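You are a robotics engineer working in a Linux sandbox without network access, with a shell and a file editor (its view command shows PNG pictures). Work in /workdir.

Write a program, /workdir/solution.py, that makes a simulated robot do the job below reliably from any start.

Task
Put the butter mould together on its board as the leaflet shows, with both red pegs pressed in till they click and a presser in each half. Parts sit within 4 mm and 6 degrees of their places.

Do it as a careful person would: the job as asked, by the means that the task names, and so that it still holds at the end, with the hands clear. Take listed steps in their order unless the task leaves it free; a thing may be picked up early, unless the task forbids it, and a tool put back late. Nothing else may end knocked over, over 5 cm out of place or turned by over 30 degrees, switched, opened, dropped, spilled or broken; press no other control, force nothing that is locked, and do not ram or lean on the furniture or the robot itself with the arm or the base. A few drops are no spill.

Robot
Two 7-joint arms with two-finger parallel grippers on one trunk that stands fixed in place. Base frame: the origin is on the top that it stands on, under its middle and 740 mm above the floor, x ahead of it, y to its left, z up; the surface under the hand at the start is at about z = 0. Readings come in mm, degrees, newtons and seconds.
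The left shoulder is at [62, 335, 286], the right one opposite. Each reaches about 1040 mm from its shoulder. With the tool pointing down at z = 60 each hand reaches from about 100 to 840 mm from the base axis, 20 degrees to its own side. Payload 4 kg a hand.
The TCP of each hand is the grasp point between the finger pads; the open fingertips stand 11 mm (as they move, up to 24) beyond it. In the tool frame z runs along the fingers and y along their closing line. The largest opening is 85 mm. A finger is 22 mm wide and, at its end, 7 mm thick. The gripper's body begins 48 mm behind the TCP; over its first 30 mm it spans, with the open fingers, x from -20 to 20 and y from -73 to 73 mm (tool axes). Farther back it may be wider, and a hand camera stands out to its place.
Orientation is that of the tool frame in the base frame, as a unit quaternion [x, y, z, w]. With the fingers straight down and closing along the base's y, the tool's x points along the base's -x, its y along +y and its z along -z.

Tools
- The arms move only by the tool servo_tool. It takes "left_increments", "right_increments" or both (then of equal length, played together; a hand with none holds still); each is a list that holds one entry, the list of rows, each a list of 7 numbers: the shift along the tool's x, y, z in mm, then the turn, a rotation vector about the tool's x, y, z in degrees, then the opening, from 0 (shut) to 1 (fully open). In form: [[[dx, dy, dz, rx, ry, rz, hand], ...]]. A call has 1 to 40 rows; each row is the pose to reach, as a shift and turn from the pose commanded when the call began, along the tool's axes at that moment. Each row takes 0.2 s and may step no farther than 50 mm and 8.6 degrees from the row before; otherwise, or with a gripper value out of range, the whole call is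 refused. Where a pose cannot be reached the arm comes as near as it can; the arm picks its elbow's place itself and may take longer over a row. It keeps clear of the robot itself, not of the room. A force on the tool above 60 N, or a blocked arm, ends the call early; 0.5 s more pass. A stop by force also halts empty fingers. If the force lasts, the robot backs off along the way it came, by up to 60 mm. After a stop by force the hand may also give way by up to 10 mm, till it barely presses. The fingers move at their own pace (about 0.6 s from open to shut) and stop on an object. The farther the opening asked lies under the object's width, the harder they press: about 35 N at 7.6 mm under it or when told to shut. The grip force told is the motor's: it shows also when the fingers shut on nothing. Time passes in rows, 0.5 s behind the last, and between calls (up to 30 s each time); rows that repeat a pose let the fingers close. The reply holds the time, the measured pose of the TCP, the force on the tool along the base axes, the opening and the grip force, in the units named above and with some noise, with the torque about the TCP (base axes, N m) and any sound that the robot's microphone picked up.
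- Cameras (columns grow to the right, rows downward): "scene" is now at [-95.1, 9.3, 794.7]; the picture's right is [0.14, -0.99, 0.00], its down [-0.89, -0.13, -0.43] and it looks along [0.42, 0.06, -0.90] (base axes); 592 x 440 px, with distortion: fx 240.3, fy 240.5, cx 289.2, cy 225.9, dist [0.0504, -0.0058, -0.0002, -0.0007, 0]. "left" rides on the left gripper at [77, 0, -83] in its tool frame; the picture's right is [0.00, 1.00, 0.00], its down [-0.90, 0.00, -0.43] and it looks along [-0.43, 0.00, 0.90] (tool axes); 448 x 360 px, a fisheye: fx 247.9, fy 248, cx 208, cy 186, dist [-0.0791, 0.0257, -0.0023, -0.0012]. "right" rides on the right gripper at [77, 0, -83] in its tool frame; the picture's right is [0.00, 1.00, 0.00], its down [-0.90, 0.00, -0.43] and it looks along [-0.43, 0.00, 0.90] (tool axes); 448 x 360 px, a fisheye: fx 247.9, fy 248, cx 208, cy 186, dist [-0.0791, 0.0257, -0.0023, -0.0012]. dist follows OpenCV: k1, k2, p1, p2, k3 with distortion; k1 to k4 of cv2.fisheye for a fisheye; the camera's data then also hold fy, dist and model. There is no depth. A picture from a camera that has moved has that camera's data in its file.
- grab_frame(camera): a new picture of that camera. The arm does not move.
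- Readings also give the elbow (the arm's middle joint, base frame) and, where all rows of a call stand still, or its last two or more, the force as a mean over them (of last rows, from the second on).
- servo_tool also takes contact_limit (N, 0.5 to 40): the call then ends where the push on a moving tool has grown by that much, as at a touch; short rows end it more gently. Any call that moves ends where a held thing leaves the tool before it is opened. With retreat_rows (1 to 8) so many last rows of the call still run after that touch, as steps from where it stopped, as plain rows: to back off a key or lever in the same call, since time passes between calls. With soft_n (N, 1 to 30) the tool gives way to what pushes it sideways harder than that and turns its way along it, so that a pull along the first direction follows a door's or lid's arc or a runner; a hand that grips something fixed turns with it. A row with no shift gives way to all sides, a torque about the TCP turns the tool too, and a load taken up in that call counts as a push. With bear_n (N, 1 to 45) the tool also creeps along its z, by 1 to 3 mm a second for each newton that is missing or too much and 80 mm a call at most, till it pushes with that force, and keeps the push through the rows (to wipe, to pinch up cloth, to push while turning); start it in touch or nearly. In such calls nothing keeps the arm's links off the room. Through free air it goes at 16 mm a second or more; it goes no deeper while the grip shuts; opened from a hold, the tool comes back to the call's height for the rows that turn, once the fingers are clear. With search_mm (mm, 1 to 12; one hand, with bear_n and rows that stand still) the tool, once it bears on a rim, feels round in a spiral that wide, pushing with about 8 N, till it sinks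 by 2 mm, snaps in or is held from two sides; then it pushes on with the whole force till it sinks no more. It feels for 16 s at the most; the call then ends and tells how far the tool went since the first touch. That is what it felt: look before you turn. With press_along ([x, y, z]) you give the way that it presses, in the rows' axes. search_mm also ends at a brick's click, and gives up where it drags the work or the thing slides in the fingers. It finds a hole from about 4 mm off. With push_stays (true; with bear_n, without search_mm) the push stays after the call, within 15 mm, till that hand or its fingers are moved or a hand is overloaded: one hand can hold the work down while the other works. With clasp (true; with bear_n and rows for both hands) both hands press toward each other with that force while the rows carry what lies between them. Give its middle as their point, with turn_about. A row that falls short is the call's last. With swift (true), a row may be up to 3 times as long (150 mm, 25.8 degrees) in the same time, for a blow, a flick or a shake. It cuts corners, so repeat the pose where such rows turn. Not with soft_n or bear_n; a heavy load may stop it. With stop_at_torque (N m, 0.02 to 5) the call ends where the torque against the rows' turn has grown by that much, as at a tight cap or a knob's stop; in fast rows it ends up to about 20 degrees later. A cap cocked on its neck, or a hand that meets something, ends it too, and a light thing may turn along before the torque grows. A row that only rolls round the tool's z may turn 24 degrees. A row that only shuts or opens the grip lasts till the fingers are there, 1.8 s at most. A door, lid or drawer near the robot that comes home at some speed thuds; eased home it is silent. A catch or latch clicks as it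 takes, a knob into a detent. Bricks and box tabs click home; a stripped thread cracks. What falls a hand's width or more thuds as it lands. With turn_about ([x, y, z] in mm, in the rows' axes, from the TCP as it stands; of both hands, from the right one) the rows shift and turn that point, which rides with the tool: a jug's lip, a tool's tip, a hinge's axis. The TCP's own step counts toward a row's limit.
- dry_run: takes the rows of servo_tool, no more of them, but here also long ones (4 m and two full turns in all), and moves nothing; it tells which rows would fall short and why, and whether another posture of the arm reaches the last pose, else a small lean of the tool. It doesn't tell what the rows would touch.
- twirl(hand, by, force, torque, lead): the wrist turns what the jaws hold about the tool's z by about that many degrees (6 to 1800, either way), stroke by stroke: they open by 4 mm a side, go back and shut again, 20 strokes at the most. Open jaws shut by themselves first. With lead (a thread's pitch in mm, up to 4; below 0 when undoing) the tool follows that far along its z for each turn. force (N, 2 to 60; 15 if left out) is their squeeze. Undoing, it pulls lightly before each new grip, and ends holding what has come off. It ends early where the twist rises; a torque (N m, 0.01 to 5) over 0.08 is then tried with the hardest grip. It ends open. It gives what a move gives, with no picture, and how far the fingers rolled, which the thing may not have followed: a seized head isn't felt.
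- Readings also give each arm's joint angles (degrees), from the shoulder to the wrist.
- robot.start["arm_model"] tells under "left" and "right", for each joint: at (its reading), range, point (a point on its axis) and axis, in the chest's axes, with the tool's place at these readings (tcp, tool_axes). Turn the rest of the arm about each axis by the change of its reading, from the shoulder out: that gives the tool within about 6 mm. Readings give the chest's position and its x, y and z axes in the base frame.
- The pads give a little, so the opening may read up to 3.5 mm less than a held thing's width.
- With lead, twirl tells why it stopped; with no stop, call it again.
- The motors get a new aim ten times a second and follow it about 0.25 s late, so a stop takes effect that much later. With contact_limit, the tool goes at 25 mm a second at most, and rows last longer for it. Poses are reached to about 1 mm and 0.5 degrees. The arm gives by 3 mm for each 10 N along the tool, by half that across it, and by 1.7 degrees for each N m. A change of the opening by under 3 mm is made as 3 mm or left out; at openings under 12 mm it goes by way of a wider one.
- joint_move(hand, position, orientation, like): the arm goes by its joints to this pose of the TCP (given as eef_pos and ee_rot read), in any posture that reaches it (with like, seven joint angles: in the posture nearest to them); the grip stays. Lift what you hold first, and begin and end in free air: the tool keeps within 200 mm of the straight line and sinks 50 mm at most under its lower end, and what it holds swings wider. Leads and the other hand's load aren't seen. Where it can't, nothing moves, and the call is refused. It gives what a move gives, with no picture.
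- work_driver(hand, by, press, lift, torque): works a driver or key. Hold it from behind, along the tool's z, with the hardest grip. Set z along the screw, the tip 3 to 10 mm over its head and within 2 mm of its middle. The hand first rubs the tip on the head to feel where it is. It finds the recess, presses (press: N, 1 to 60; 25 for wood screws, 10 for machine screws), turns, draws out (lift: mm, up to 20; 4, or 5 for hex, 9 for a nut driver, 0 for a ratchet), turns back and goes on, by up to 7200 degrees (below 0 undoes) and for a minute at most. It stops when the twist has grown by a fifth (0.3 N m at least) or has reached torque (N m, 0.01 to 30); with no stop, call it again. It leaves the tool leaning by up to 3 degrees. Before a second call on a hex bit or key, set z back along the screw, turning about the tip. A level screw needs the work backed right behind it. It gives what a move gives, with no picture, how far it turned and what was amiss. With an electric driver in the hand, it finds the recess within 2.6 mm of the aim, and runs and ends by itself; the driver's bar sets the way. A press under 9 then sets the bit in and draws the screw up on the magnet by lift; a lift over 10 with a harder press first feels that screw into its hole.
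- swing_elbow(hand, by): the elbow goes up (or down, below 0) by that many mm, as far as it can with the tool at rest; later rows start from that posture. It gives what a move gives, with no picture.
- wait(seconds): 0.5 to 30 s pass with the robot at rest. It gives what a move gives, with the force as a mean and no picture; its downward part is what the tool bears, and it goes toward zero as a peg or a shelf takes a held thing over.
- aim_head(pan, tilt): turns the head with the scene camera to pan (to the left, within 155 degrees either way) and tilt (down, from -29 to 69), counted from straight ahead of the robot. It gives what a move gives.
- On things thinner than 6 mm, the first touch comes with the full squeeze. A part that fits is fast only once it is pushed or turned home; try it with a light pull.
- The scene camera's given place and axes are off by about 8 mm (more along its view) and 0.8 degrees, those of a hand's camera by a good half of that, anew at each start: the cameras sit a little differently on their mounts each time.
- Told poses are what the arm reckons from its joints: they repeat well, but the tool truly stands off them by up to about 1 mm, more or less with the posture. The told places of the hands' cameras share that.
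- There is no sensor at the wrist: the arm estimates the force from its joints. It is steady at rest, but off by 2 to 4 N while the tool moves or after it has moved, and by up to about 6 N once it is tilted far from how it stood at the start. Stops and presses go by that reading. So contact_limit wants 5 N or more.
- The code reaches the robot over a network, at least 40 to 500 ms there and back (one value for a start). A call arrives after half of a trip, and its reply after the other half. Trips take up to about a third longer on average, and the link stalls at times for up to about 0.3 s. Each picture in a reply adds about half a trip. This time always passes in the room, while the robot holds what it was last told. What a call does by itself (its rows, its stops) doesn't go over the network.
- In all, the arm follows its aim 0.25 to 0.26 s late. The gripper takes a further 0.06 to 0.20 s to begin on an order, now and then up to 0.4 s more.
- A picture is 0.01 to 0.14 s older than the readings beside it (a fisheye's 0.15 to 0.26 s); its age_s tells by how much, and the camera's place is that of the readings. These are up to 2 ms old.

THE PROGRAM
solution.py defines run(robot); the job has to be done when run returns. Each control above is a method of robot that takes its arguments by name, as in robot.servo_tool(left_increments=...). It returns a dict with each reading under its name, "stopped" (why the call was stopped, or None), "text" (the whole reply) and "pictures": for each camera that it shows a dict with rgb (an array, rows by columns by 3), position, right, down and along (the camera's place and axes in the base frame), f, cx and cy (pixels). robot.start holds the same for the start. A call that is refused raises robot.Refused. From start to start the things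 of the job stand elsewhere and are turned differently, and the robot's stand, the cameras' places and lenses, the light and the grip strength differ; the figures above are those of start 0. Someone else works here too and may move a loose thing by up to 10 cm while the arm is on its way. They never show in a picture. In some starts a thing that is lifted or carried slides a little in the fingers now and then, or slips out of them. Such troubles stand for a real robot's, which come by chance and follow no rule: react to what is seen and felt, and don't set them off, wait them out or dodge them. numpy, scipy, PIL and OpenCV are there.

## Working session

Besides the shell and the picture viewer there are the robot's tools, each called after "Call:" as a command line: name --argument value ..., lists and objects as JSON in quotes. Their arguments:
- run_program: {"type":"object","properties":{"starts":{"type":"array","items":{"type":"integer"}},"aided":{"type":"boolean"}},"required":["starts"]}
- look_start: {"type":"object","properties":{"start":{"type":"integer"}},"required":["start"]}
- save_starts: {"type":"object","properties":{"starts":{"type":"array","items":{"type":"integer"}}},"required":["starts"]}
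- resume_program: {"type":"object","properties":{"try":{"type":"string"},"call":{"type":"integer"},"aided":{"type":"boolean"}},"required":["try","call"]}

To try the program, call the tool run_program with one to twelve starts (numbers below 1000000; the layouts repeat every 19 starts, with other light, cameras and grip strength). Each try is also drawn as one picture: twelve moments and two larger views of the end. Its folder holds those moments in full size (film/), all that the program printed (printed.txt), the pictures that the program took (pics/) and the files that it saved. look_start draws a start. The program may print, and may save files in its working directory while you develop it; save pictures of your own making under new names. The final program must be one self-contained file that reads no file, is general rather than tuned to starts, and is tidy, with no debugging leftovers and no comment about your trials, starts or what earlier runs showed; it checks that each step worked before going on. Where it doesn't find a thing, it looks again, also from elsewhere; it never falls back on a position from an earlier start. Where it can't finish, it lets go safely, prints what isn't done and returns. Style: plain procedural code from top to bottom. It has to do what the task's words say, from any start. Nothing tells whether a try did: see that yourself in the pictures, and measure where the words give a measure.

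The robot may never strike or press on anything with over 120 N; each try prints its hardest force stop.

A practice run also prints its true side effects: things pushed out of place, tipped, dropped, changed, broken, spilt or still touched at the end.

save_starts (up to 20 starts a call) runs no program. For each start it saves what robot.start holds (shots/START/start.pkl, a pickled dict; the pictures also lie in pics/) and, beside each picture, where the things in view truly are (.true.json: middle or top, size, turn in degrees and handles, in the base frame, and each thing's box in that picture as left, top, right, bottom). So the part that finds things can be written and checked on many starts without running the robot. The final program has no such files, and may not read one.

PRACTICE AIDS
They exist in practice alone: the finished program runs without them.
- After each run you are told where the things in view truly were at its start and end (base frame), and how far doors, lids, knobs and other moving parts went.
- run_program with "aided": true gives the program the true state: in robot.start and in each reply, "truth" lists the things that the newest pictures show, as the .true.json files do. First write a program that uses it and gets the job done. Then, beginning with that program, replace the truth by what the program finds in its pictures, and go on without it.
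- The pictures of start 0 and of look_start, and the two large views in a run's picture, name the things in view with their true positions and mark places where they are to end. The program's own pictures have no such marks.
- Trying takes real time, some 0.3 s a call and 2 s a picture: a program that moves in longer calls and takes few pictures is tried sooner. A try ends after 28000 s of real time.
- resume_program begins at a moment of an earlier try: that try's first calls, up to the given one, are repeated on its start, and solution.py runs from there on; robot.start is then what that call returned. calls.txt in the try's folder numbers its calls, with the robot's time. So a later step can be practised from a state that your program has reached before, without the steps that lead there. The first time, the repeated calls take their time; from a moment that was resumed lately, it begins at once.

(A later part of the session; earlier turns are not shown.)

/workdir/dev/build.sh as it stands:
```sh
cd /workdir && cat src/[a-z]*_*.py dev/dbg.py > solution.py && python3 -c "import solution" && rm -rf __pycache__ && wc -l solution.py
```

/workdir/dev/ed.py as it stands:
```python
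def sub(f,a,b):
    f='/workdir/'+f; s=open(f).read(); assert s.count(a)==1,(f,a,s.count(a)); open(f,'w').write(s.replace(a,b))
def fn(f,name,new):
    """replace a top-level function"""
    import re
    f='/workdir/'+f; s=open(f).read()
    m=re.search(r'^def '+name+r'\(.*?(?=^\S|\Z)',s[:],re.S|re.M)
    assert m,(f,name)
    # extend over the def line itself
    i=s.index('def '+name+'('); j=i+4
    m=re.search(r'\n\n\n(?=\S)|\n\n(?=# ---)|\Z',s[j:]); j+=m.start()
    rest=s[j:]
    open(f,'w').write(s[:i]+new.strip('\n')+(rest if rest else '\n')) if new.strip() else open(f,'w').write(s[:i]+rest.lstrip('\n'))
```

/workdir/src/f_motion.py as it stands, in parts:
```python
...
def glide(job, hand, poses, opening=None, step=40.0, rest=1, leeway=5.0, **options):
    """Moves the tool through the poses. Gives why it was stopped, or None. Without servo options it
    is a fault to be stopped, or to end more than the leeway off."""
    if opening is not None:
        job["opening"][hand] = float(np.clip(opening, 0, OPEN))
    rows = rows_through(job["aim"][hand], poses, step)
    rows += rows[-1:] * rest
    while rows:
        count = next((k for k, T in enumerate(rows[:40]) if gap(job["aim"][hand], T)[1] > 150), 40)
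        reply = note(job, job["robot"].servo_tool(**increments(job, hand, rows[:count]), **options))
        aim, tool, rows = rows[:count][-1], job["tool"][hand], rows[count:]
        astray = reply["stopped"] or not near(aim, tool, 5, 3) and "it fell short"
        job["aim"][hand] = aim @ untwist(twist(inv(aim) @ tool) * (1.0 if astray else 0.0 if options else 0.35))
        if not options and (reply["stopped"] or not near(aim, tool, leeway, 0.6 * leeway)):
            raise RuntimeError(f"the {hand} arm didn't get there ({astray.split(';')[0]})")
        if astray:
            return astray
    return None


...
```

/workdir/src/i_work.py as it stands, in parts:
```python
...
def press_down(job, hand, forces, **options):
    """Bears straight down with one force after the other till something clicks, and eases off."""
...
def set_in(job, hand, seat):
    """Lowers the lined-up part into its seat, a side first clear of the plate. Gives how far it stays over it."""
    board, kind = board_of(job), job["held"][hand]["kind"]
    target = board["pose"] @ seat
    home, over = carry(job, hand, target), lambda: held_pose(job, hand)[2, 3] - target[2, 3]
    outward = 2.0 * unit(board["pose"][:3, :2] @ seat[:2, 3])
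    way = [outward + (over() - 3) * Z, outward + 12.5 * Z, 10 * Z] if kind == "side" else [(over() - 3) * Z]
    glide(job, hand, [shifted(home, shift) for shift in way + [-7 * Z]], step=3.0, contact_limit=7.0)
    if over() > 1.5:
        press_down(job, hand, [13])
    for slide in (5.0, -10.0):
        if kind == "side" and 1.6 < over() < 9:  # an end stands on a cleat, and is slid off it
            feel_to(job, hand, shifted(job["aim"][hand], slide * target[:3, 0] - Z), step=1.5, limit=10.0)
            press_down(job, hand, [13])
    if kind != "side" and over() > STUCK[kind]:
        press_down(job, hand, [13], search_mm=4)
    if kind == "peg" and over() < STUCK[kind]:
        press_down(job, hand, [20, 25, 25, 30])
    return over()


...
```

Call:
run_program --starts '[4,6,9]' --aided true

```text
start 4: the program ran to its end; ended at 306 s after 167 calls; force stops 0; side effects: none; picture: runs/027_start4/film.png
truly, at the start (base frame, mm): mould board middle [206.0, 155.0, 14.0], turned -80.0 degrees; carved plate middle [352.0, -31.0, 8.0], turned 101.0 degrees; long side board middle [205.0, -192.0, 36.0], turned -88.0 degrees; thick end board middle [334.0, 238.0, 28.0], turned -97.0 degrees; butter presser middle [315.0, -529.0, 34.0], turned 174.0 degrees; long side board middle [257.0, -190.0, 36.0], turned -88.0 degrees; thick end board middle [309.0, 432.0, 28.0], turned -44.0 degrees; butter presser middle [421.0, -296.0, 34.0], turned 120.0 degrees; thin divider middle [153.0, -194.0, 28.0], turned -88.0 degrees; locking peg middle [302.0, -431.0, 50.0], turned -63.0 degrees; locking peg middle [347.0, -409.0, 50.0], turned -63.0 degrees; leaflet middle [571.0, -23.0, 133.0], turned -92.0 degrees; cream crock middle [570.0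, -470.0, 59.0], turned -90.0 degrees; peg block middle [324.0, -420.0, 23.0], turned -63.0 degrees; butter crock middle [570.0, 370.0, 59.0], turned -90.0 degrees
truly, at the end (base frame, mm): mould board middle [206.0, 155.0, 14.0], turned -80.0 degrees; carved plate middle [206.0, 156.0, 28.0], turned 99.0 degrees; long side board middle [238.0, 162.0, 48.0], turned -81.0 degrees; thick end board middle [334.0, 238.0, 28.0], turned -97.0 degrees; butter presser middle [315.0, -529.0, 34.0], turned 174.0 degrees; long side board middle [174.0, 149.0, 48.0], turned 99.0 degrees; thick end board middle [309.0, 432.0, 28.0], turned -44.0 degrees; butter presser middle [421.0, -296.0, 34.0], turned 120.0 degrees; thin divider middle [153.0, -194.0, 28.0], turned -88.0 degrees; locking peg middle [302.0, -431.0, 50.0], turned -63.0 degrees; locking peg middle [347.0, -409.0, 50.0], turned -63.0 degrees; draining rack middle [205.0, -192.0, 10.0], turned -88.0 degrees; butter crock middle [570.0, 370.0, 59.0], turned -90.0 degrees; leaflet middle [571.0, -23.0, 133.0], turned -92.0 degrees
Trouble: the side doesn't go in.
Giving up: dev stop.
Not done: end, end, divider, peg, peg, presser, presser

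start 6: the program ran to its end; ended at 272 s after 129 calls; force stops 0; side effects: none; picture: runs/027_start6/film.png
truly, at the start (base frame, mm): mould board middle [222.0, 225.0, 14.0], turned -91.0 degrees; carved plate middle [203.0, 23.0, 8.0], turned -35.0 degrees; long side board middle [236.0, -182.0, 36.0], turned -73.0 degrees; thick end board middle [377.0, 329.0, 28.0], turned -6.0 degrees; butter presser middle [287.0, -441.0, 34.0], turned -118.0 degrees; long side board middle [286.0, -167.0, 36.0], turned -73.0 degrees; thick end board middle [323.0, 489.0, 28.0], turned 124.0 degrees; butter presser middle [381.0, -252.0, 34.0], turned -3.0 degrees; thin divider middle [186.0, -197.0, 28.0], turned -73.0 degrees; locking peg middle [143.0, -358.0, 50.0], turned -95.0 degrees; locking peg middle [193.0, -363.0, 50.0], turned -95.0 degrees; leaflet middle [581.0, -84.0, 133.0], turned -93.0 degrees; cream crock middle [570.0, -420.0, 59.0], turned -90.0 degrees; draining rack middle [236.0, -182.0, 10.0], turned -73.0 degrees; butter crock middle [570.0, 420.0, 59.0], turned -90.0 degrees; peg block middle [168.0, -361.0, 23.0], turned -95.0 degrees
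truly, at the end (base frame, mm): mould board middle [222.0, 225.0, 14.0], turned -91.0 degrees; carved plate middle [223.0, 226.0, 28.0], turned 89.0 degrees; long side board middle [191.0, 227.0, 48.0], turned 89.0 degrees; thick end board middle [377.0, 329.0, 28.0], turned -6.0 degrees; butter presser middle [287.0, -441.0, 34.0], turned -118.0 degrees; long side board middle [255.0, 226.0, 48.0], turned -91.0 degrees; thick end board middle [323.0, 489.0, 28.0], turned 124.0 degrees; butter presser middle [381.0, -252.0, 34.0], turned -3.0 degrees; thin divider middle [185.0, -198.0, 28.0], turned -73.0 degrees; locking peg middle [143.0, -358.0, 50.0], turned -95.0 degrees; locking peg middle [193.0, -363.0, 50.0], turned -95.0 degrees; draining rack middle [235.0, -183.0, 10.0], turned -73.0 degrees; butter crock middle [570.0, 420.0, 59.0], turned -90.0 degrees
Giving up: dev stop.
Not done: end, end, divider, peg, peg, presser, presser

start 9: the program ran to its end; ended at 315 s after 168 calls; force stops 0; side effects: none; picture: runs/027_start9/film.png
truly, at the start (base frame, mm): mould board middle [268.0, 284.0, 14.0], turned -101.0 degrees; carved plate middle [435.0, 302.0, 8.0], turned -96.0 degrees; long side board middle [410.0, -97.0, 36.0], turned -118.0 degrees; thick end board middle [426.0, 512.0, 28.0], turned -39.0 degrees; butter presser middle [275.0, -285.0, 34.0], turned -130.0 degrees; long side board middle [456.0, -121.0, 36.0], turned -118.0 degrees; thick end board middle [197.0, 490.0, 28.0], turned -88.0 degrees; butter presser middle [442.0, -450.0, 34.0], turned 135.0 degrees; thin divider middle [364.0, -73.0, 28.0], turned -118.0 degrees; locking peg middle [189.0, -161.0, 50.0], turned -110.0 degrees;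 locking peg middle [236.0, -178.0, 50.0], turned -110.0 degrees; draining rack middle [410.0, -97.0, 10.0], turned -118.0 degrees; leaflet middle [644.0, 118.0, 133.0], turned -89.0 degrees; butter crock middle [620.0, 520.0, 59.0], turned -90.0 degrees; peg block middle [213.0, -169.0, 23.0], turned -110.0 degrees; cream crock middle [620.0, -320.0, 59.0], turned -90.0 degrees
truly, at the end (base frame, mm): mould board middle [268.0, 284.0, 14.0], turned -101.0 degrees; carved plate middle [268.0, 284.0, 28.0], turned -101.0 degrees; long side board middle [300.0, 278.0, 48.0], turned -102.0 degrees; thick end board middle [426.0, 512.0, 28.0], turned -39.0 degrees; butter presser middle [275.0, -285.0, 34.0], turned -130.0 degrees; long side board middle [237.0, 291.0, 48.0], turned 78.0 degrees; thick end board middle [197.0, 490.0, 28.0], turned -88.0 degrees; butter presser middle [442.0, -450.0, 34.0], turned 135.0 degrees; thin divider middle [364.0, -73.0, 28.0], turned -118.0 degrees; locking peg middle [189.0, -161.0, 50.0], turned -110.0 degrees; locking peg middle [236.0, -178.0, 50.0], turned -110.0 degrees; draining rack middle [410.0, -97.0, 10.0], turned -118.0 degrees; leaflet middle [644.0, 118.0, 133.0], turned -89.0 degrees
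Trouble: the side isn't seen in its seat.
Giving up: dev stop.
Not done: end, end, divider, peg, peg, presser, presser
```

```bash
cd /workdir; for s in 4 6 9; do echo == $s; grep -E "set_in|press_down|is_seated|servo_tool|PRINT" runs/027_start$s/trace.txt | sed 's/the force on the tool chan[a-z]*//; s/servo_tool//' | cut -c1-170; done
```

```text
== 4
[62]  right {'contact_limit': 7.0} STOP: stopped in row 10 (right hand):  pos [205.9 155.4  43.5] F [-0.2 -0.4  1.7] w 50.4 []
[62] set_in over -0.1 (4.2s)
[65] is_seated plate True q[0.91, 0.93] [ 0.4 -0.3  0.5  0.4  0.1  0.3] (0.0s)
[90]  left {'contact_limit': 7.0} STOP: stopped in row 11 (left hand):  pos [240.6 139.3  77.2] F [ 0.  -0.5  0.2] w 12.0 []
[91]  left {'bear_n': 13} STOP:  pos [241.3 139.3  75.5] F [-0.3  1.7 14.7] w 12.0 []
[92] press_down eased: z 75.5 F [2.1 0.8 1.7] (5.3s)
[94]  left {'bear_n': 13} STOP:  pos [241.1 143.2  71.8] F [ 0.9 -0.6 12.6] w 12.0 []
[95] press_down eased: z 71.8 F [ 1.5 -1.7  3.9] (5.4s)
[95] set_in over -0.9 (16.7s)
[98] is_seated side True q[0.69, 0.82] [ 0.8 -0.3  0.6  0.3  0.3 -0.4] (0.1s)
[121]  right {'contact_limit': 7.0} STOP: stopped in row 12 (right hand):  pos [170.2 175.2  77.9] F [ 1.6 -0.5  0.8] w 12.0 []
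[122]  right {'bear_n': 13} STOP:  pos [170.2 175.5  77.7] F [ 1.  -3.5 13.8] w 12.0 []
[123] press_down eased: z 77.7 F [ 1.5 -1.2  4.3] (5.4s)
[125]  right {'bear_n': 13} STOP:  pos [169.7 180.   77.4] F [ 1.8 -4.5 13.3] w 12.0 []
[126] press_down eased: z 77.4 F [ 2.3 -2.1  6.2] (5.9s)
[128]  right {'bear_n': 13} STOP:  pos [170.4 172.3  77. ] F [-0.6 -0.2 12.6] w 12.0 []
[129] press_down eased: z 77.0 F [-0.2  1.7  6.3] (5.5s)
[129] set_in over 3.9 (26.8s)
[129] PRINT Trouble: the side doesn't go in.
[150] is_seated plate True q[0.89, 0.89] [ 0.2  0.6  0.2  0.2 -0.7 -0.2] (0.2s)
[150] is_seated side True q[0.79, 0.82] [ 0.8 -0.4  0.5 -0.2 -0.1 -0.1] (0.3s)
[164]  right {'contact_limit': 7.0} STOP: stopped in row 13 (right hand):  pos [177.7 124.9  76.6] F [ 0.1 -0.9 -0.1] w 12.0 []
[164] set_in over -0.5 (4.2s)
[167] is_seated side True q[0.59, 0.77] [ 1.   0.  -1.1  0.1  0.4 -0.2] (0.1s)
[167] PRINT Giving up: dev stop.
[167] PRINT Not done: end, end, divider, peg, peg, presser, presser
== 6
[64]  right {'contact_limit': 7.0} STOP: stopped in row 9 (right hand):  pos [222.8 225.7  44.5] F [ 0.3 -1.3  0.3] w 50.4 []
[64] set_in over 0.4 (4.2s)
[67] is_seated plate True q[0.94, 0.95] [-0.1  0.4 -0.2  0.7 -0.3  0.3] (0.0s)
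[88]  right {'contact_limit': 7.0} STOP: stopped in row 13 (right hand):  pos [254.3 239.5  72.7] F [ 0.4 -0.7  2. ] w 11.9 []
[89]  right {'bear_n': 13} STOP:  pos [254.3 239.4  72.7] F [-1.  -3.  11.7] w 11.9 []
[90] press_down eased: z 72.7 F [-0.7 -1.5  9.1] (7.0s)
[92]  right {'bear_n': 13} STOP:  pos [255.4 243.3  70. ] F [-1.5 -6.6 12.8] w 11.9 []
[93] press_down eased: z 70.0 F [-1.1 -3.8  7.2] (6.4s)
[93] set_in over -0.4 (21.7s)
[96] is_seated side True q[0.64, 0.84] [ 1.3 -0.5 -0.5 -0.2 -0.1 -0.1] (0.0s)
[117]  right {'contact_limit': 7.0} STOP: stopped in row 12 (right hand):  pos [190.1 202.6  75.2] F [-0.1 -1.3  0.4] w 11.9 []
[118]  right {'bear_n': 13} STOP:  pos [190.2 202.8  75.1] F [-0.6 -4.3 12.5] w 11.9 []
[119] press_down eased: z 75.1 F [-0.7 -3.3  8.4] (6.7s)
[121]  right {'bear_n': 13} STOP:  pos [190.  200.2  75.3] F [-0.8 -1.  11.9] w 11.9 []
[122] press_down eased: z 75.3 F [-0.7  0.4  8.7] (6.5s)
[124]  right {'bear_n': 13} STOP:  pos [190.  205.4  71.1] F [-0.6 -7.2 12.1] w 11.9 []
[125] press_down eased: z 71.1 F [-0.5 -5.5  6.8] (7.4s)
[125] set_in over -1.3 (32.6s)
[128] is_seated side True q[0.8, 0.83] [-0.3 -0.2 -1.1 -0.5 -0.2 -0. ] (0.1s)
[128] PRINT Giving up: dev stop.
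[129] PRINT Not done: end, end, divider, peg, peg, presser, presser
== 9
[62]  right {'contact_limit': 7.0} STOP: stopped in row 10 (right hand):  pos [267.9 282.7  46.3] F [-3.5 -0.9 -1.1] w 50.4 []
[62] set_in over 0.2 (4.2s)
[65] is_seated plate True q[0.96, 0.96] [ 0.2 -0.3 -0.1  0.4  0.2  0.2] (0.0s)
[84]  right {'contact_limit': 7.0} STOP: stopped in row 13 (right hand):  pos [295.2 257.4  74.3] F [ 0.2  0.7 -0.8] w 12.0 []
[85]  right {'bear_n': 13} STOP:  pos [295.3 257.4  74.2] F [-1.7 -2.5 11.3] w 12.0 []
[86] press_down eased: z 74.2 F [-1.3 -0.9  8.8] (5.7s)
[88]  right {'bear_n': 13} STOP:  pos [296.2 260.2  70.4] F [-3.2 -6.  11. ] w 12.0 []
[89] press_down eased: z 70.3 F [-2.5 -4.3  9.4] (6.0s)
[89] set_in over -0.4 (18.7s)
[93] is_seated side True q[0.82, 0.83] [ 0.5  0.2 -0.1  0.6 -0.1 -0.2] (0.1s)
[118]  right {'contact_limit': 7.0} STOP: stopped in row 13 (right hand):  pos [239.2 304.7  73.1] F [-2.   0.   1.4] w 12.0 []
[119]  right {'bear_n': 13} STOP:  pos [239.5 305.5  72.9] F [-2.1 -2.9 12. ] w 12.0 []
[120] press_down eased: z 72.9 F [-1.4 -0.5  9.4] (6.0s)
[120] set_in over 1.4 (10.5s)
[123] is_seated side False q[0.6, 0.86] [ 2.1 -0.4  2.5 -0.  -1.1  0.1] (0.1s)
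[123] PRINT Trouble: the side isn't seen in its seat.
[142] is_seated plate True q[0.77, 0.77] [ 0.2  1.   0.6  1.   0.4 -1.9] (0.1s)
[142] is_seated side True q[0.81, 0.83] [ 0.9 -0.3  1.  -0.1 -0.2 -0.1] (0.3s)
[142] is_seated side False q[0.83, 0.89, 0.83, 0.89, 0.79, 0.87] [-2.1  0.3  2.9 -0.   1.3  0.3] (0.3s)
[165]  right {'contact_limit': 7.0} STOP: stopped in row 14 (right hand):  pos [233.1 273.5  71. ] F [-1.   0.4  0.2] w 12.0 []
[165] set_in over -0.0 (4.5s)
[168] is_seated side True q[0.79, 0.82] [ 0.7  0.7 -0.3  0.5 -0.3 -0.6] (0.1s)
[168] PRINT Giving up: dev stop.
[168] PRINT Not done: end, end, divider, peg, peg, presser, presser
```

```bash
cd /workdir; cat > /tmp/e3.py <<'EOF'
exec(open('/workdir/dev/ed.py').read())
I='src/i_work.py'
sub(I,'''    if over() > 1.5:
        press_down(job, hand, [13])
    for slide in (5.0, -10.0):
        if kind == "side" and 1.6 < over() < 9:''','''    if over() > 1.2:
        press_down(job, hand, [13])
    for slide in (6.0, -13.0):
        if kind == "side" and 1.2 < over() < 9:''')
EOF
python3 /tmp/e3.py; sh dev/build.sh; df -h /workdir | tail -1; du -sh runs
```

```text
2053 solution.py
/dev/vda        252G  3.6G   78G   5% /
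2.1G	runs
```

Call:
run_program --starts '[100,101,102,103,104,105,106,107,108,109,110,111]' --aided true

```text
start 100: the program ran to its end; ended at 674 s after 331 calls; force stops 0; side effects: none; picture: runs/028_start100/film.png
truly, at the start (base frame, mm): mould board middle [252.0, -68.0, 14.0], turned -40.0 degrees; carved plate middle [485.0, -276.0, 8.0], turned 86.0 degrees; long side board middle [264.0, -345.0, 36.0], turned -53.0 degrees; thick end board middle [389.0, 234.0, 28.0], turned 5.0 degrees; butter presser middle [423.0, -571.0, 34.0], turned 37.0 degrees; long side board middle [306.0, -313.0, 36.0], turned -53.0 degrees; thick end board middle [132.0, 170.0, 28.0], turned 135.0 degrees; butter presser middle [262.0, -704.0, 34.0], turned 112.0 degrees; thin divider middle [223.0, -376.0, 28.0], turned -53.0 degrees; locking peg middle [280.0, -501.0, 50.0], turned -85.0 degrees; locking peg middle [330.0, -497.0, 50.0], turned -85.0 degrees; leaflet middle [635.0, -117.0, 133.0], turned -91.0 degrees; cream crock middle [620.0, -620.0, 59.0], turned -90.0 degrees; peg block middle [305.0, -499.0, 23.0], turned -85.0 degrees; butter crock middle [620.0, 220.0, 59.0], turned -90.0 degrees; draining rack middle [264.0, -345.0, 10.0], turned -53.0 degrees
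truly, at the end (base frame, mm): mould board middle [252.0, -68.0, 14.0], turned -40.0 degrees; long side board middle [231.0, -92.0, 48.0], turned -40.0 degrees; thick end board middle [194.0, -19.0, 48.0], turned 50.0 degrees; butter presser middle [226.0, -45.0, 69.0], turned 140.0 degrees; long side board middle [273.0, -43.0, 48.0], turned -40.0 degrees; thick end board middle [309.0, -116.0, 48.0], turned -130.0 degrees; butter presser middle [279.0, -90.0, 69.0], turned 140.0 degrees; thin divider middle [252.0, -67.0, 55.0], turned 50.0 degrees; locking peg middle [195.0, -19.0, 53.0], turned 27.0 degrees; locking peg middle [309.0, -116.0, 55.0], turned 4.0 degrees; draining rack middle [264.0, -345.0, 10.0], turned -53.0 degrees; butter crock middle [620.0, 220.0, 59.0], turned -90.0 degrees
Trouble: the plate has been moved.
The mould is together.

start 101: the program ran to its end; ended at 712 s after 322 calls; force stops 0; side effects: none; picture: runs/028_start101/film.png
truly, at the start (base frame, mm): mould board middle [222.0, 225.0, 14.0], turned -91.0 degrees; carved plate middle [203.0, 23.0, 8.0], turned -35.0 degrees; long side board middle [236.0, -182.0, 36.0], turned -73.0 degrees; thick end board middle [377.0, 329.0, 28.0], turned -6.0 degrees; butter presser middle [287.0, -441.0, 34.0], turned -118.0 degrees; long side board middle [286.0, -167.0, 36.0], turned -73.0 degrees; thick end board middle [323.0, 489.0, 28.0], turned 124.0 degrees; butter presser middle [381.0, -252.0, 34.0], turned -3.0 degrees; thin divider middle [186.0, -197.0, 28.0], turned -73.0 degrees; locking peg middle [143.0, -358.0, 50.0], turned -95.0 degrees; locking peg middle [193.0, -363.0, 50.0], turned -95.0 degrees; cream crock middle [570.0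, -420.0, 59.0], turned -90.0 degrees; leaflet middle [581.0, -84.0, 133.0], turned -93.0 degrees; butter crock middle [570.0, 420.0, 59.0], turned -90.0 degrees; draining rack middle [236.0, -182.0, 10.0], turned -73.0 degrees; peg block middle [168.0, -361.0, 23.0], turned -95.0 degrees
truly, at the end (base frame, mm): mould board middle [222.0, 225.0, 14.0], turned -91.0 degrees; long side board middle [190.0, 227.0, 48.0], turned 89.0 degrees; thick end board middle [221.0, 151.0, 48.0], turned -1.0 degrees; butter presser middle [224.0, 260.0, 69.0], turned 89.0 degrees; long side board middle [255.0, 225.0, 48.0], turned -91.0 degrees; thick end board middle [224.0, 301.0, 48.0], turned 179.0 degrees; butter presser middle [221.0, 191.0, 69.0], turned 88.0 degrees; thin divider middle [222.0, 226.0, 55.0], turned -1.0 degrees; locking peg middle [224.0, 300.0, 53.0], turned -104.0 degrees; locking peg middle [221.0, 150.0, 53.0], turned 169.0 degrees; draining rack middle [236.0, -182.0, 10.0], turned -73.0 degrees; peg block middle [168.0, -361.0, 23.0], turned -96.0 degrees; leaflet middle [581.0, -84.0, 133.0], turned -93.0 degrees
The mould is together.

start 102: the program ran to its end; ended at 1049 s after 488 calls; force stops 0; side effects: none; picture: runs/028_start102/film.png
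truly, at the start (base frame, mm): mould board middle [222.0, 1.0, 14.0], turned -75.0 degrees; carved plate middle [391.0, 0.0, 8.0], turned 118.0 degrees; long side board middle [320.0, -304.0, 36.0], turned -59.0 degrees; thick end board middle [307.0, 192.0, 28.0], turned -145.0 degrees; butter presser middle [231.0, -616.0, 34.0], turned -89.0 degrees; long side board middle [365.0, -277.0, 36.0], turned -59.0 degrees; thick end board middle [319.0, 315.0, 28.0], turned 75.0 degrees; butter presser middle [422.0, -476.0, 34.0], turned 65.0 degrees; thin divider middle [275.0, -330.0, 28.0], turned -59.0 degrees; locking peg middle [201.0, -493.0, 50.0], turned -65.0 degrees; locking peg middle [246.0, -472.0, 50.0], turned -65.0 degrees; cream crock middle [570.0, -570.0, 59.0], turned -90.0 degrees; leaflet middle [601.0, -166.0, 133.0], turned -92.0 degrees; peg block middle [223.0, -483.0, 23.0], turned -65.0 degrees; draining rack middle [320.0, -304.0, 10.0], turned -59.0 degrees; butter crock middle [570.0, 270.0, 59.0], turned -90.0 degrees
truly, at the end (base frame, mm): mould board middle [222.0, 1.0, 14.0], turned -75.0 degrees; long side board middle [191.0, -7.0, 48.0], turned -75.0 degrees; thick end board middle [242.0, -72.0, 48.0], turned -165.0 degrees; butter presser middle [212.0, 34.0, 69.0], turned 105.0 degrees; long side board middle [253.0, 9.0, 48.0], turned -75.0 degrees; thick end board middle [202.0, 74.0, 48.0], turned -165.0 degrees; butter presser middle [231.0, -32.0, 69.0], turned 105.0 degrees; thin divider middle [221.0, 1.0, 55.0], turned 15.0 degrees; locking peg middle [202.0, 73.0, 53.0], turned -45.0 degrees; locking peg middle [241.0, -71.0, 54.0], turned 1.0 degrees; draining rack middle [320.0, -304.0, 10.0], turned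 -59.0 degrees; peg block middle [224.0, -483.0, 23.0], turned -65.0 degrees; leaflet middle [601.0, -166.0, 133.0], turned -92.0 degrees; cream crock middle [570.0, -570.0, 59.0], turned -90.0 degrees
Trouble: the left arm didn't get there (stopped in row 5 (left hand): the held thing left the tool).
Trouble: the right arm didn't get there (stopped in row 5 (right hand): the held thing left the tool).
Trouble: the right arm didn't get there (stopped in row 26 (right hand): the held thing left the tool).
Trouble: the peg isn't seen in its seat.
The mould is together.

start 103: the program did not end by itself; ended at 75 s after 38 calls; force stops 0; side effects: none; picture: runs/028_start103/film.png
truly, at the start (base frame, mm): mould board middle [185.0, 58.0, 14.0], turned 64.0 degrees; carved plate middle [387.0, -31.0, 8.0], turned 129.0 degrees; long side board middle [214.0, -287.0, 36.0], turned -98.0 degrees; thick end board middle [381.0, 233.0, 28.0], turned 26.0 degrees; butter presser middle [481.0, -552.0, 34.0], turned 166.0 degrees; long side board middle [265.0, -294.0, 36.0], turned -98.0 degrees; thick end board middle [374.0, 408.0, 28.0], turned 88.0 degrees; butter presser middle [364.0, -271.0, 34.0], turned -54.0 degrees; thin divider middle [162.0, -280.0, 28.0], turned -98.0 degrees; locking peg middle [281.0, -438.0, 50.0], turned -100.0 degrees; locking peg middle [330.0, -447.0, 50.0], turned -100.0 degrees; leaflet middle [624.0, -25.0, 133.0], turned -91.0 degrees; peg block middle [305.0, -443.0, 23.0], turned -100.0 degrees; cream crock middle [620.0, -520.0, 59.0], turned -90.0 degrees; draining rack middle [214.0, -287.0, 10.0], turned -98.0 degrees
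truly, at the end (base frame, mm): mould board middle [185.0, 58.0, 14.0], turned 64.0 degrees; carved plate middle [387.0, -31.0, 8.0], turned 129.0 degrees; long side board middle [214.0, -287.0, 36.0], turned -98.0 degrees; thick end board middle [381.0, 233.0, 28.0], turned 26.0 degrees; butter presser middle [481.0, -552.0, 34.0], turned 166.0 degrees; long side board middle [265.0, -294.0, 36.0], turned -98.0 degrees; thick end board middle [374.0, 408.0, 28.0], turned 88.0 degrees; butter presser middle [364.0, -271.0, 34.0], turned -54.0 degrees; thin divider middle [162.0, -280.0, 28.0], turned -98.0 degrees; locking peg middle [281.0, -438.0, 50.0], turned -100.0 degrees; locking peg middle [330.0, -447.0, 50.0], turned -100.0 degrees; peg block middle [305.0, -443.0, 23.0], turned -100.0 degrees; draining rack middle [214.0, -287.0, 10.0], turned -98.0 degrees; cream crock middle [620.0, -520.0, 59.0], turned -90.0 degrees

start 104: the program ran to its end; ended at 1046 s after 491 calls; force stops 0; side effects: none; picture: runs/028_start104/film.png
truly, at the start (base frame, mm): mould board middle [268.0, 284.0, 14.0], turned -101.0 degrees; carved plate middle [435.0, 302.0, 8.0], turned -96.0 degrees; long side board middle [410.0, -97.0, 36.0], turned -118.0 degrees; thick end board middle [426.0, 512.0, 28.0], turned -39.0 degrees; butter presser middle [275.0, -285.0, 34.0], turned -130.0 degrees; long side board middle [456.0, -121.0, 36.0], turned -118.0 degrees; thick end board middle [197.0, 490.0, 28.0], turned -88.0 degrees; butter presser middle [442.0, -450.0, 34.0], turned 135.0 degrees; thin divider middle [364.0, -73.0, 28.0], turned -118.0 degrees; locking peg middle [189.0, -161.0, 50.0], turned -110.0 degrees; locking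 peg middle [236.0, -178.0, 50.0], turned -110.0 degrees; leaflet middle [644.0, 118.0, 133.0], turned -89.0 degrees; butter crock middle [620.0, 520.0, 59.0], turned -90.0 degrees; draining rack middle [410.0, -97.0, 10.0], turned -118.0 degrees; peg block middle [213.0, -169.0, 23.0], turned -110.0 degrees
truly, at the end (base frame, mm): mould board middle [268.0, 284.0, 14.0], turned -101.0 degrees; long side board middle [300.0, 278.0, 48.0], turned -101.0 degrees; thick end board middle [253.0, 211.0, 48.0], turned -11.0 degrees; butter presser middle [276.0, 318.0, 69.0], turned 78.0 degrees; long side board middle [237.0, 291.0, 48.0], turned 79.0 degrees; thick end board middle [283.0, 358.0, 48.0], turned 169.0 degrees; butter presser middle [262.0, 250.0, 69.0], turned 78.0 degrees; thin divider middle [269.0, 284.0, 55.0], turned 169.0 degrees; locking peg middle [253.0, 210.0, 53.0], turned -87.0 degrees; locking peg middle [283.0, 358.0, 53.0], turned -7.0 degrees; peg block middle [213.0, -169.0, 23.0], turned -110.0 degrees; draining rack middle [410.0, -97.0, 10.0], turned -118.0 degrees; butter crock middle [620.0, 520.0, 59.0], turned -90.0 degrees
Trouble: the right arm didn't get there (stopped in row 5 (right hand): the held thing left the tool).
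Trouble: the left arm didn't get there (stopped in row 18 (left hand): the held thing left the tool).
Trouble: the presser has been moved.
Trouble: the left arm didn't get there (stopped in row 6 (left hand): the held thing left the tool).
Trouble: the right arm didn't get there (stopped in row 19 (right hand): the held thing left the tool).
The mould is together.

start 105: the program ran to its end; ended at 721 s after 362 calls; force stops 0; side effects: none; picture: runs/028_start105/film.png
truly, at the start (base frame, mm): mould board middle [224.0, 250.0, 14.0], turned -83.0 degrees; carved plate middle [396.0, 76.0, 8.0], turned 89.0 degrees; long side board middle [257.0, -107.0, 36.0], turned -62.0 degrees; thick end board middle [157.0, 471.0, 28.0], turned -67.0 degrees; butter presser middle [254.0, -401.0, 34.0], turned -161.0 degrees; long side board middle [303.0, -83.0, 36.0], turned -62.0 degrees; thick end board middle [314.0, 503.0, 28.0], turned 133.0 degrees; butter presser middle [404.0, -101.0, 34.0], turned -100.0 degrees; thin divider middle [211.0, -131.0, 28.0], turned -62.0 degrees; locking peg middle [159.0, -284.0, 50.0], turned -56.0 degrees; locking peg middle [201.0, -256.0, 50.0], turned -56.0 degrees; leaflet middle [579.0, 107.0, 133.0], turned -90.0 degrees; draining rack middle [257.0, -107.0, 10.0], turned -62.0 degrees; butter crock middle [570.0, 520.0, 59.0], turned -90.0 degrees; peg block middle [180.0, -270.0, 23.0], turned -56.0 degrees; cream crock middle [570.0, -320.0, 59.0], turned -90.0 degrees
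truly, at the end (base frame, mm): mould board middle [224.0, 250.0, 14.0], turned -83.0 degrees; long side board middle [193.0, 247.0, 48.0], turned -83.0 degrees; thick end board middle [216.0, 325.0, 48.0], turned -173.0 degrees; butter presser middle [221.0, 286.0, 69.0], turned 97.0 degrees; long side board middle [257.0, 254.0, 48.0], turned -83.0 degrees; thick end board middle [234.0, 176.0, 48.0], turned -173.0 degrees; butter presser middle [230.0, 217.0, 69.0], turned -83.0 degrees; thin divider middle [225.0, 251.0, 55.0], turned -173.0 degrees; locking peg middle [215.0, 325.0, 53.0], turned -78.0 degrees; locking peg middle [233.0, 176.0, 53.0], turned -136.0 degrees; draining rack middle [256.0, -107.0, 10.0], turned -63.0 degrees; peg block middle [180.0, -270.0, 23.0], turned -55.0 degrees; butter crock middle [570.0, 520.0, 59.0], turned -90.0 degrees; leaflet middle [579.0, 107.0, 133.0], turned -90.0 degrees
Trouble: the right arm didn't get there (stopped in row 6 (right hand): the held thing left the tool).
The mould is together.

start 106: the program ran to its end; ended at 971 s after 470 calls; force stops 0; side effects: none; picture: runs/028_start106/film.png
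truly, at the start (base frame, mm): mould board middle [278.0, 250.0, 14.0], turned 170.0 degrees; carved plate middle [406.0, 527.0, 8.0], turned 71.0 degrees; long side board middle [217.0, -16.0, 36.0], turned -56.0 degrees; thick end board middle [292.0, 406.0, 28.0], turned -27.0 degrees; butter presser middle [278.0, -289.0, 34.0], turned -174.0 degrees; long side board middle [260.0, 13.0, 36.0], turned -56.0 degrees; thick end board middle [277.0, 544.0, 28.0], turned -14.0 degrees; butter presser middle [468.0, -55.0, 34.0], turned -14.0 degrees; thin divider middle [174.0, -44.0, 28.0], turned -56.0 degrees; locking peg middle [152.0, -200.0, 50.0], turned -72.0 degrees; locking peg middle [199.0, -184.0, 50.0], turned -72.0 degrees; butter crock middle [620.0, 520.0, 59.0], turned -90.0 degrees; leaflet middle [602.0, 233.0, 133.0], turned -93.0 degrees; draining rack middle [217.0, -16.0, 10.0], turned -56.0 degrees; cream crock middle [620.0, -320.0, 59.0], turned -90.0 degrees; peg block middle [175.0, -192.0, 23.0], turned -72.0 degrees
truly, at the end (base frame, mm): mould board middle [279.0, 251.0, 14.0], turned 169.0 degrees; long side board middle [273.0, 220.0, 48.0], turned -11.0 degrees; thick end board middle [205.0, 265.0, 48.0], turned -101.0 degrees; butter presser middle [245.0, 258.0, 69.0], turned 169.0 degrees; long side board middle [285.0, 283.0, 48.0], turned -11.0 degrees; thick end board middle [353.0, 237.0, 48.0], turned -100.0 degrees; butter presser middle [314.0, 246.0, 69.0], turned -11.0 degrees; thin divider middle [280.0, 251.0, 55.0], turned 79.0 degrees; locking peg middle [352.0, 237.0, 53.0], turned 7.0 degrees; locking peg middle [205.0, 265.0, 53.0], turned -146.0 degrees; peg block middle [175.0, -192.0, 23.0], turned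 -73.0 degrees; draining rack middle [217.0, -15.0, 10.0], turned -57.0 degrees; leaflet middle [602.0, 233.0, 133.0], turned -93.0 degrees
Trouble: the left arm didn't get there (stopped in row 17 (left hand): the held thing left the tool).
Trouble: the right arm didn't get there (stopped in row 13 (right hand): the held thing left the tool).
Trouble: the right arm didn't get there (stopped in row 9 (right hand): the held thing left the tool).
The mould is together.

start 107: the program ran to its end; ended at 984 s after 472 calls; force stops 0; side effects: none; picture: runs/028_start107/film.png
truly, at the start (base frame, mm): mould board middle [196.0, 135.0, 14.0], turned -115.0 degrees; carved plate middle [425.0, 59.0, 8.0], turned -25.0 degrees; long side board middle [379.0, -251.0, 36.0], turned -85.0 degrees; thick end board middle [430.0, 261.0, 28.0], turned 66.0 degrees; butter presser middle [379.0, -532.0, 34.0], turned 129.0 degrees; long side board middle [430.0, -246.0, 36.0], turned -85.0 degrees; thick end board middle [370.0, 363.0, 28.0], turned 20.0 degrees; butter presser middle [109.0, -189.0, 34.0], turned -168.0 degrees; thin divider middle [327.0, -256.0, 28.0], turned -85.0 degrees; locking peg middle [231.0, -435.0, 50.0], turned -72.0 degrees; locking peg middle [278.0, -420.0, 50.0], turned -72.0 degrees; cream crock middle [620.0, -520.0, 59.0], turned -90.0 degrees; leaflet middle [635.0, -98.0, 133.0], turned -86.0 degrees; draining rack middle [379.0, -251.0, 10.0], turned -85.0 degrees; peg block middle [255.0, -428.0, 23.0], turned -72.0 degrees
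truly, at the end (base frame, mm): mould board middle [196.0, 135.0, 14.0], turned -115.0 degrees; long side board middle [167.0, 149.0, 48.0], turned 65.0 degrees; thick end board middle [165.0, 67.0, 48.0], turned -25.0 degrees; butter presser middle [182.0, 104.0, 69.0], turned -114.0 degrees; long side board middle [225.0, 122.0, 48.0], turned 65.0 degrees; thick end board middle [227.0, 204.0, 48.0], turned -25.0 degrees; butter presser middle [210.0, 168.0, 69.0], turned 65.0 degrees; thin divider middle [196.0, 135.0, 55.0], turned -25.0 degrees; locking peg middle [227.0, 204.0, 53.0], turned 20.0 degrees; locking peg middle [165.0, 67.0, 53.0], turned 22.0 degrees; draining rack middle [379.0, -251.0, 10.0], turned -84.0 degrees; peg block middle [255.0, -428.0, 23.0], turned -72.0 degrees; butter crock middle [620.0, 320.0, 59.0], turned -90.0 degrees
Trouble: the left arm didn't get there (stopped in row 5 (left hand): the held thing left the tool).
Trouble: the right arm didn't get there (stopped in row 5 (right hand): the held thing left the tool).
Trouble: the left arm didn't get there (stopped in row 5 (left hand): the held thing left the tool).
Trouble: the left arm didn't get there (stopped in row 7 (left hand): the held thing left the tool).
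The mould is together.

start 108: the program ran to its end; ended at 743 s after 376 calls; force stops 0; side effects: none; picture: runs/028_start108/film.png
truly, at the start (base frame, mm): mould board middle [223.0, -43.0, 14.0], turned -86.0 degrees; carved plate middle [309.0, 206.0, 8.0], turned -131.0 degrees; long side board middle [271.0, -409.0, 36.0], turned -72.0 degrees; thick end board middle [29.0, 160.0, 28.0], turned 166.0 degrees; butter presser middle [257.0, -590.0, 34.0], turned -87.0 degrees; long side board middle [321.0, -393.0, 36.0], turned -72.0 degrees; thick end board middle [151.0, 253.0, 28.0], turned -92.0 degrees; butter presser middle [185.0, -225.0, 34.0], turned -147.0 degrees; thin divider middle [222.0, -425.0, 28.0], turned -72.0 degrees; locking peg middle [70.0, -579.0, 50.0], turned -73.0 degrees; locking peg middle [117.0, -564.0, 50.0], turned -73.0 degrees; leaflet middle [518.0, -175.0, 133.0], turned -87.0 degrees; cream crock middle [520.0, -620.0, 59.0], turned -90.0 degrees; butter crock middle [520.0, 220.0, 59.0], turned -90.0 degrees; draining rack middle [271.0, -409.0, 10.0], turned -72.0 degrees
truly, at the end (base frame, mm): mould board middle [223.0, -44.0, 14.0], turned -86.0 degrees; carved plate middle [224.0, -43.0, 28.0], turned -86.0 degrees; long side board middle [191.0, -46.0, 48.0], turned 94.0 degrees; thick end board middle [229.0, -118.0, 48.0], turned 4.0 degrees; butter presser middle [221.0, -9.0, 69.0], turned 94.0 degrees; long side board middle [255.0, -41.0, 48.0], turned -86.0 degrees; thick end board middle [218.0, 31.0, 48.0], turned 4.0 degrees; butter presser middle [226.0, -79.0, 69.0], turned -86.0 degrees; thin divider middle [224.0, -44.0, 55.0], turned 5.0 degrees; locking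 peg middle [228.0, -118.0, 53.0], turned 50.0 degrees; locking peg middle [218.0, 31.0, 53.0], turned 18.0 degrees; leaflet middle [518.0, -175.0, 133.0], turned -87.0 degrees; butter crock middle [520.0, 220.0, 59.0], turned -90.0 degrees; draining rack middle [269.0, -410.0, 10.0], turned -73.0 degrees
Trouble: the side doesn't go in.
The mould is together.

start 109: the program ran to its end; ended at 803 s after 329 calls; force stops 0; side effects: none; picture: runs/028_start109/film.png
truly, at the start (base frame, mm): mould board middle [178.0, 97.0, 14.0], turned -89.0 degrees; carved plate middle [422.0, 192.0, 8.0], turned 29.0 degrees; long side board middle [164.0, -176.0, 36.0], turned -88.0 degrees; thick end board middle [353.0, 316.0, 28.0], turned -49.0 degrees; butter presser middle [299.0, -467.0, 34.0], turned 51.0 degrees; long side board middle [216.0, -174.0, 36.0], turned -88.0 degrees; thick end board middle [260.0, 430.0, 28.0], turned 130.0 degrees; butter presser middle [326.0, -58.0, 34.0], turned -140.0 degrees; thin divider middle [112.0, -177.0, 28.0], turned -88.0 degrees; locking peg middle [151.0, -460.0, 50.0], turned -129.0 degrees; locking peg middle [190.0, -492.0, 50.0], turned -129.0 degrees; leaflet middle [529.0, -100.0, 133.0], turned -90.0 degrees; peg block middle [171.0, -476.0, 23.0], turned -129.0 degrees; butter crock middle [520.0, 320.0, 59.0], turned -90.0 degrees; cream crock middle [520.0, -520.0, 59.0], turned -90.0 degrees
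truly, at the end (base frame, mm): mould board middle [178.0, 97.0, 14.0], turned -89.0 degrees; long side board middle [146.0, 95.0, 48.0], turned 91.0 degrees; thick end board middle [180.0, 21.0, 48.0], turned -179.0 degrees; butter presser middle [178.0, 131.0, 69.0], turned -88.0 degrees; long side board middle [210.0, 97.0, 48.0], turned -89.0 degrees; thick end board middle [177.0, 171.0, 48.0], turned -179.0 degrees; butter presser middle [179.0, 61.0, 69.0], turned -89.0 degrees; thin divider middle [178.0, 96.0, 55.0], turned -179.0 degrees; locking peg middle [176.0, 172.0, 53.0], turned -43.0 degrees; locking peg middle [180.0, 22.0, 53.0], turned -14.0 degrees; draining rack middle [164.0, -176.0, 10.0], turned -88.0 degrees; leaflet middle [529.0, -100.0, 133.0], turned -90.0 degrees; peg block middle [171.0, -476.0, 23.0], turned -129.0 degrees
The mould is together.

start 110: the program ran to its end; ended at 750 s after 342 calls; force stops 0; side effects: none; picture: runs/028_start110/film.png
truly, at the start (base frame, mm): mould board middle [245.0, 247.0, 14.0], turned -87.0 degrees; carved plate middle [310.0, 489.0, 8.0], turned -126.0 degrees; long side board middle [184.0, -3.0, 36.0], turned -79.0 degrees; thick end board middle [74.0, 438.0, 28.0], turned 54.0 degrees; butter presser middle [141.0, -222.0, 34.0], turned 51.0 degrees; long side board middle [235.0, 8.0, 36.0], turned -79.0 degrees; thick end board middle [175.0, 604.0, 28.0], turned -61.0 degrees; butter presser middle [461.0, -237.0, 34.0], turned -70.0 degrees; thin divider middle [133.0, -13.0, 28.0], turned -79.0 degrees; locking peg middle [293.0, -207.0, 50.0], turned -61.0 degrees; locking peg middle [337.0, -182.0, 50.0], turned -61.0 degrees; cream crock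 middle [570.0, -270.0, 59.0], turned -90.0 degrees; butter crock middle [570.0, 570.0, 59.0], turned -90.0 degrees; peg block middle [315.0, -195.0, 23.0], turned -61.0 degrees; leaflet middle [587.0, 266.0, 133.0], turned -89.0 degrees
truly, at the end (base frame, mm): mould board middle [245.0, 248.0, 14.0], turned -87.0 degrees; long side board middle [277.0, 249.0, 48.0], turned -87.0 degrees; thick end board middle [241.0, 322.0, 48.0], turned 3.0 degrees; butter presser middle [243.0, 282.0, 69.0], turned 93.0 degrees; long side board middle [213.0, 245.0, 48.0], turned -87.0 degrees; thick end board middle [248.0, 172.0, 48.0], turned -177.0 degrees; butter presser middle [247.0, 213.0, 69.0], turned 93.0 degrees; thin divider middle [246.0, 247.0, 55.0], turned 3.0 degrees; locking peg middle [241.0, 323.0, 53.0], turned 92.0 degrees; locking peg middle [248.0, 173.0, 53.0], turned -31.0 degrees; leaflet middle [587.0, 266.0, 133.0], turned -89.0 degrees; butter crock middle [570.0, 570.0, 59.0], turned -90.0 degrees; peg block middle [315.0, -195.0, 23.0], turned -61.0 degrees
The mould is together.

start 111: the program ran to its end; ended at 882 s after 405 calls; force stops 0; side effects: none; picture: runs/028_start111/film.png
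truly, at the start (base frame, mm): mould board middle [218.0, 201.0, 14.0], turned -1.0 degrees; carved plate middle [331.0, -3.0, 8.0], turned -106.0 degrees; long side board middle [276.0, -195.0, 36.0], turned -98.0 degrees; thick end board middle [146.0, 442.0, 28.0], turned 120.0 degrees; butter presser middle [214.0, -461.0, 34.0], turned -110.0 degrees; long side board middle [327.0, -202.0, 36.0], turned -98.0 degrees; thick end board middle [325.0, 374.0, 28.0], turned 89.0 degrees; butter presser middle [545.0, -287.0, 34.0], turned -98.0 degrees; thin divider middle [224.0, -187.0, 28.0], turned -98.0 degrees; locking peg middle [268.0, -349.0, 50.0], turned -96.0 degrees; locking peg middle [317.0, -354.0, 50.0], turned -96.0 degrees; cream crock middle [620.0, -420.0, 59.0], turned -90.0 degrees; leaflet middle [607.0, 80.0, 133.0], turned -102.0 degrees; peg block middle [293.0, -352.0, 23.0], turned -96.0 degrees; draining rack middle [276.0, -195.0, 10.0], turned -98.0 degrees; butter crock middle [620.0, 420.0, 59.0], turned -90.0 degrees
truly, at the end (base frame, mm): mould board middle [218.0, 202.0, 14.0], turned -1.0 degrees; long side board middle [219.0, 235.0, 48.0], turned 179.0 degrees; thick end board middle [293.0, 201.0, 48.0], turned -91.0 degrees; butter presser middle [252.0, 202.0, 69.0], turned -1.0 degrees; long side board middle [217.0, 171.0, 48.0], turned -1.0 degrees; thick end board middle [143.0, 205.0, 48.0], turned 89.0 degrees; butter presser middle [184.0, 204.0, 69.0], turned -1.0 degrees; thin divider middle [218.0, 203.0, 55.0], turned 89.0 degrees; locking peg middle [293.0, 201.0, 53.0], turned -161.0 degrees; locking peg middle [143.0, 204.0, 53.0], turned 101.0 degrees; draining rack middle [276.0, -194.0, 10.0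], turned -98.0 degrees; peg block middle [293.0, -352.0, 23.0], turned -96.0 degrees; butter crock middle [620.0, 420.0, 59.0], turned -90.0 degrees; leaflet middle [607.0, 80.0, 133.0], turned -102.0 degrees
Trouble: the peg didn't click.
The mould is together.
```

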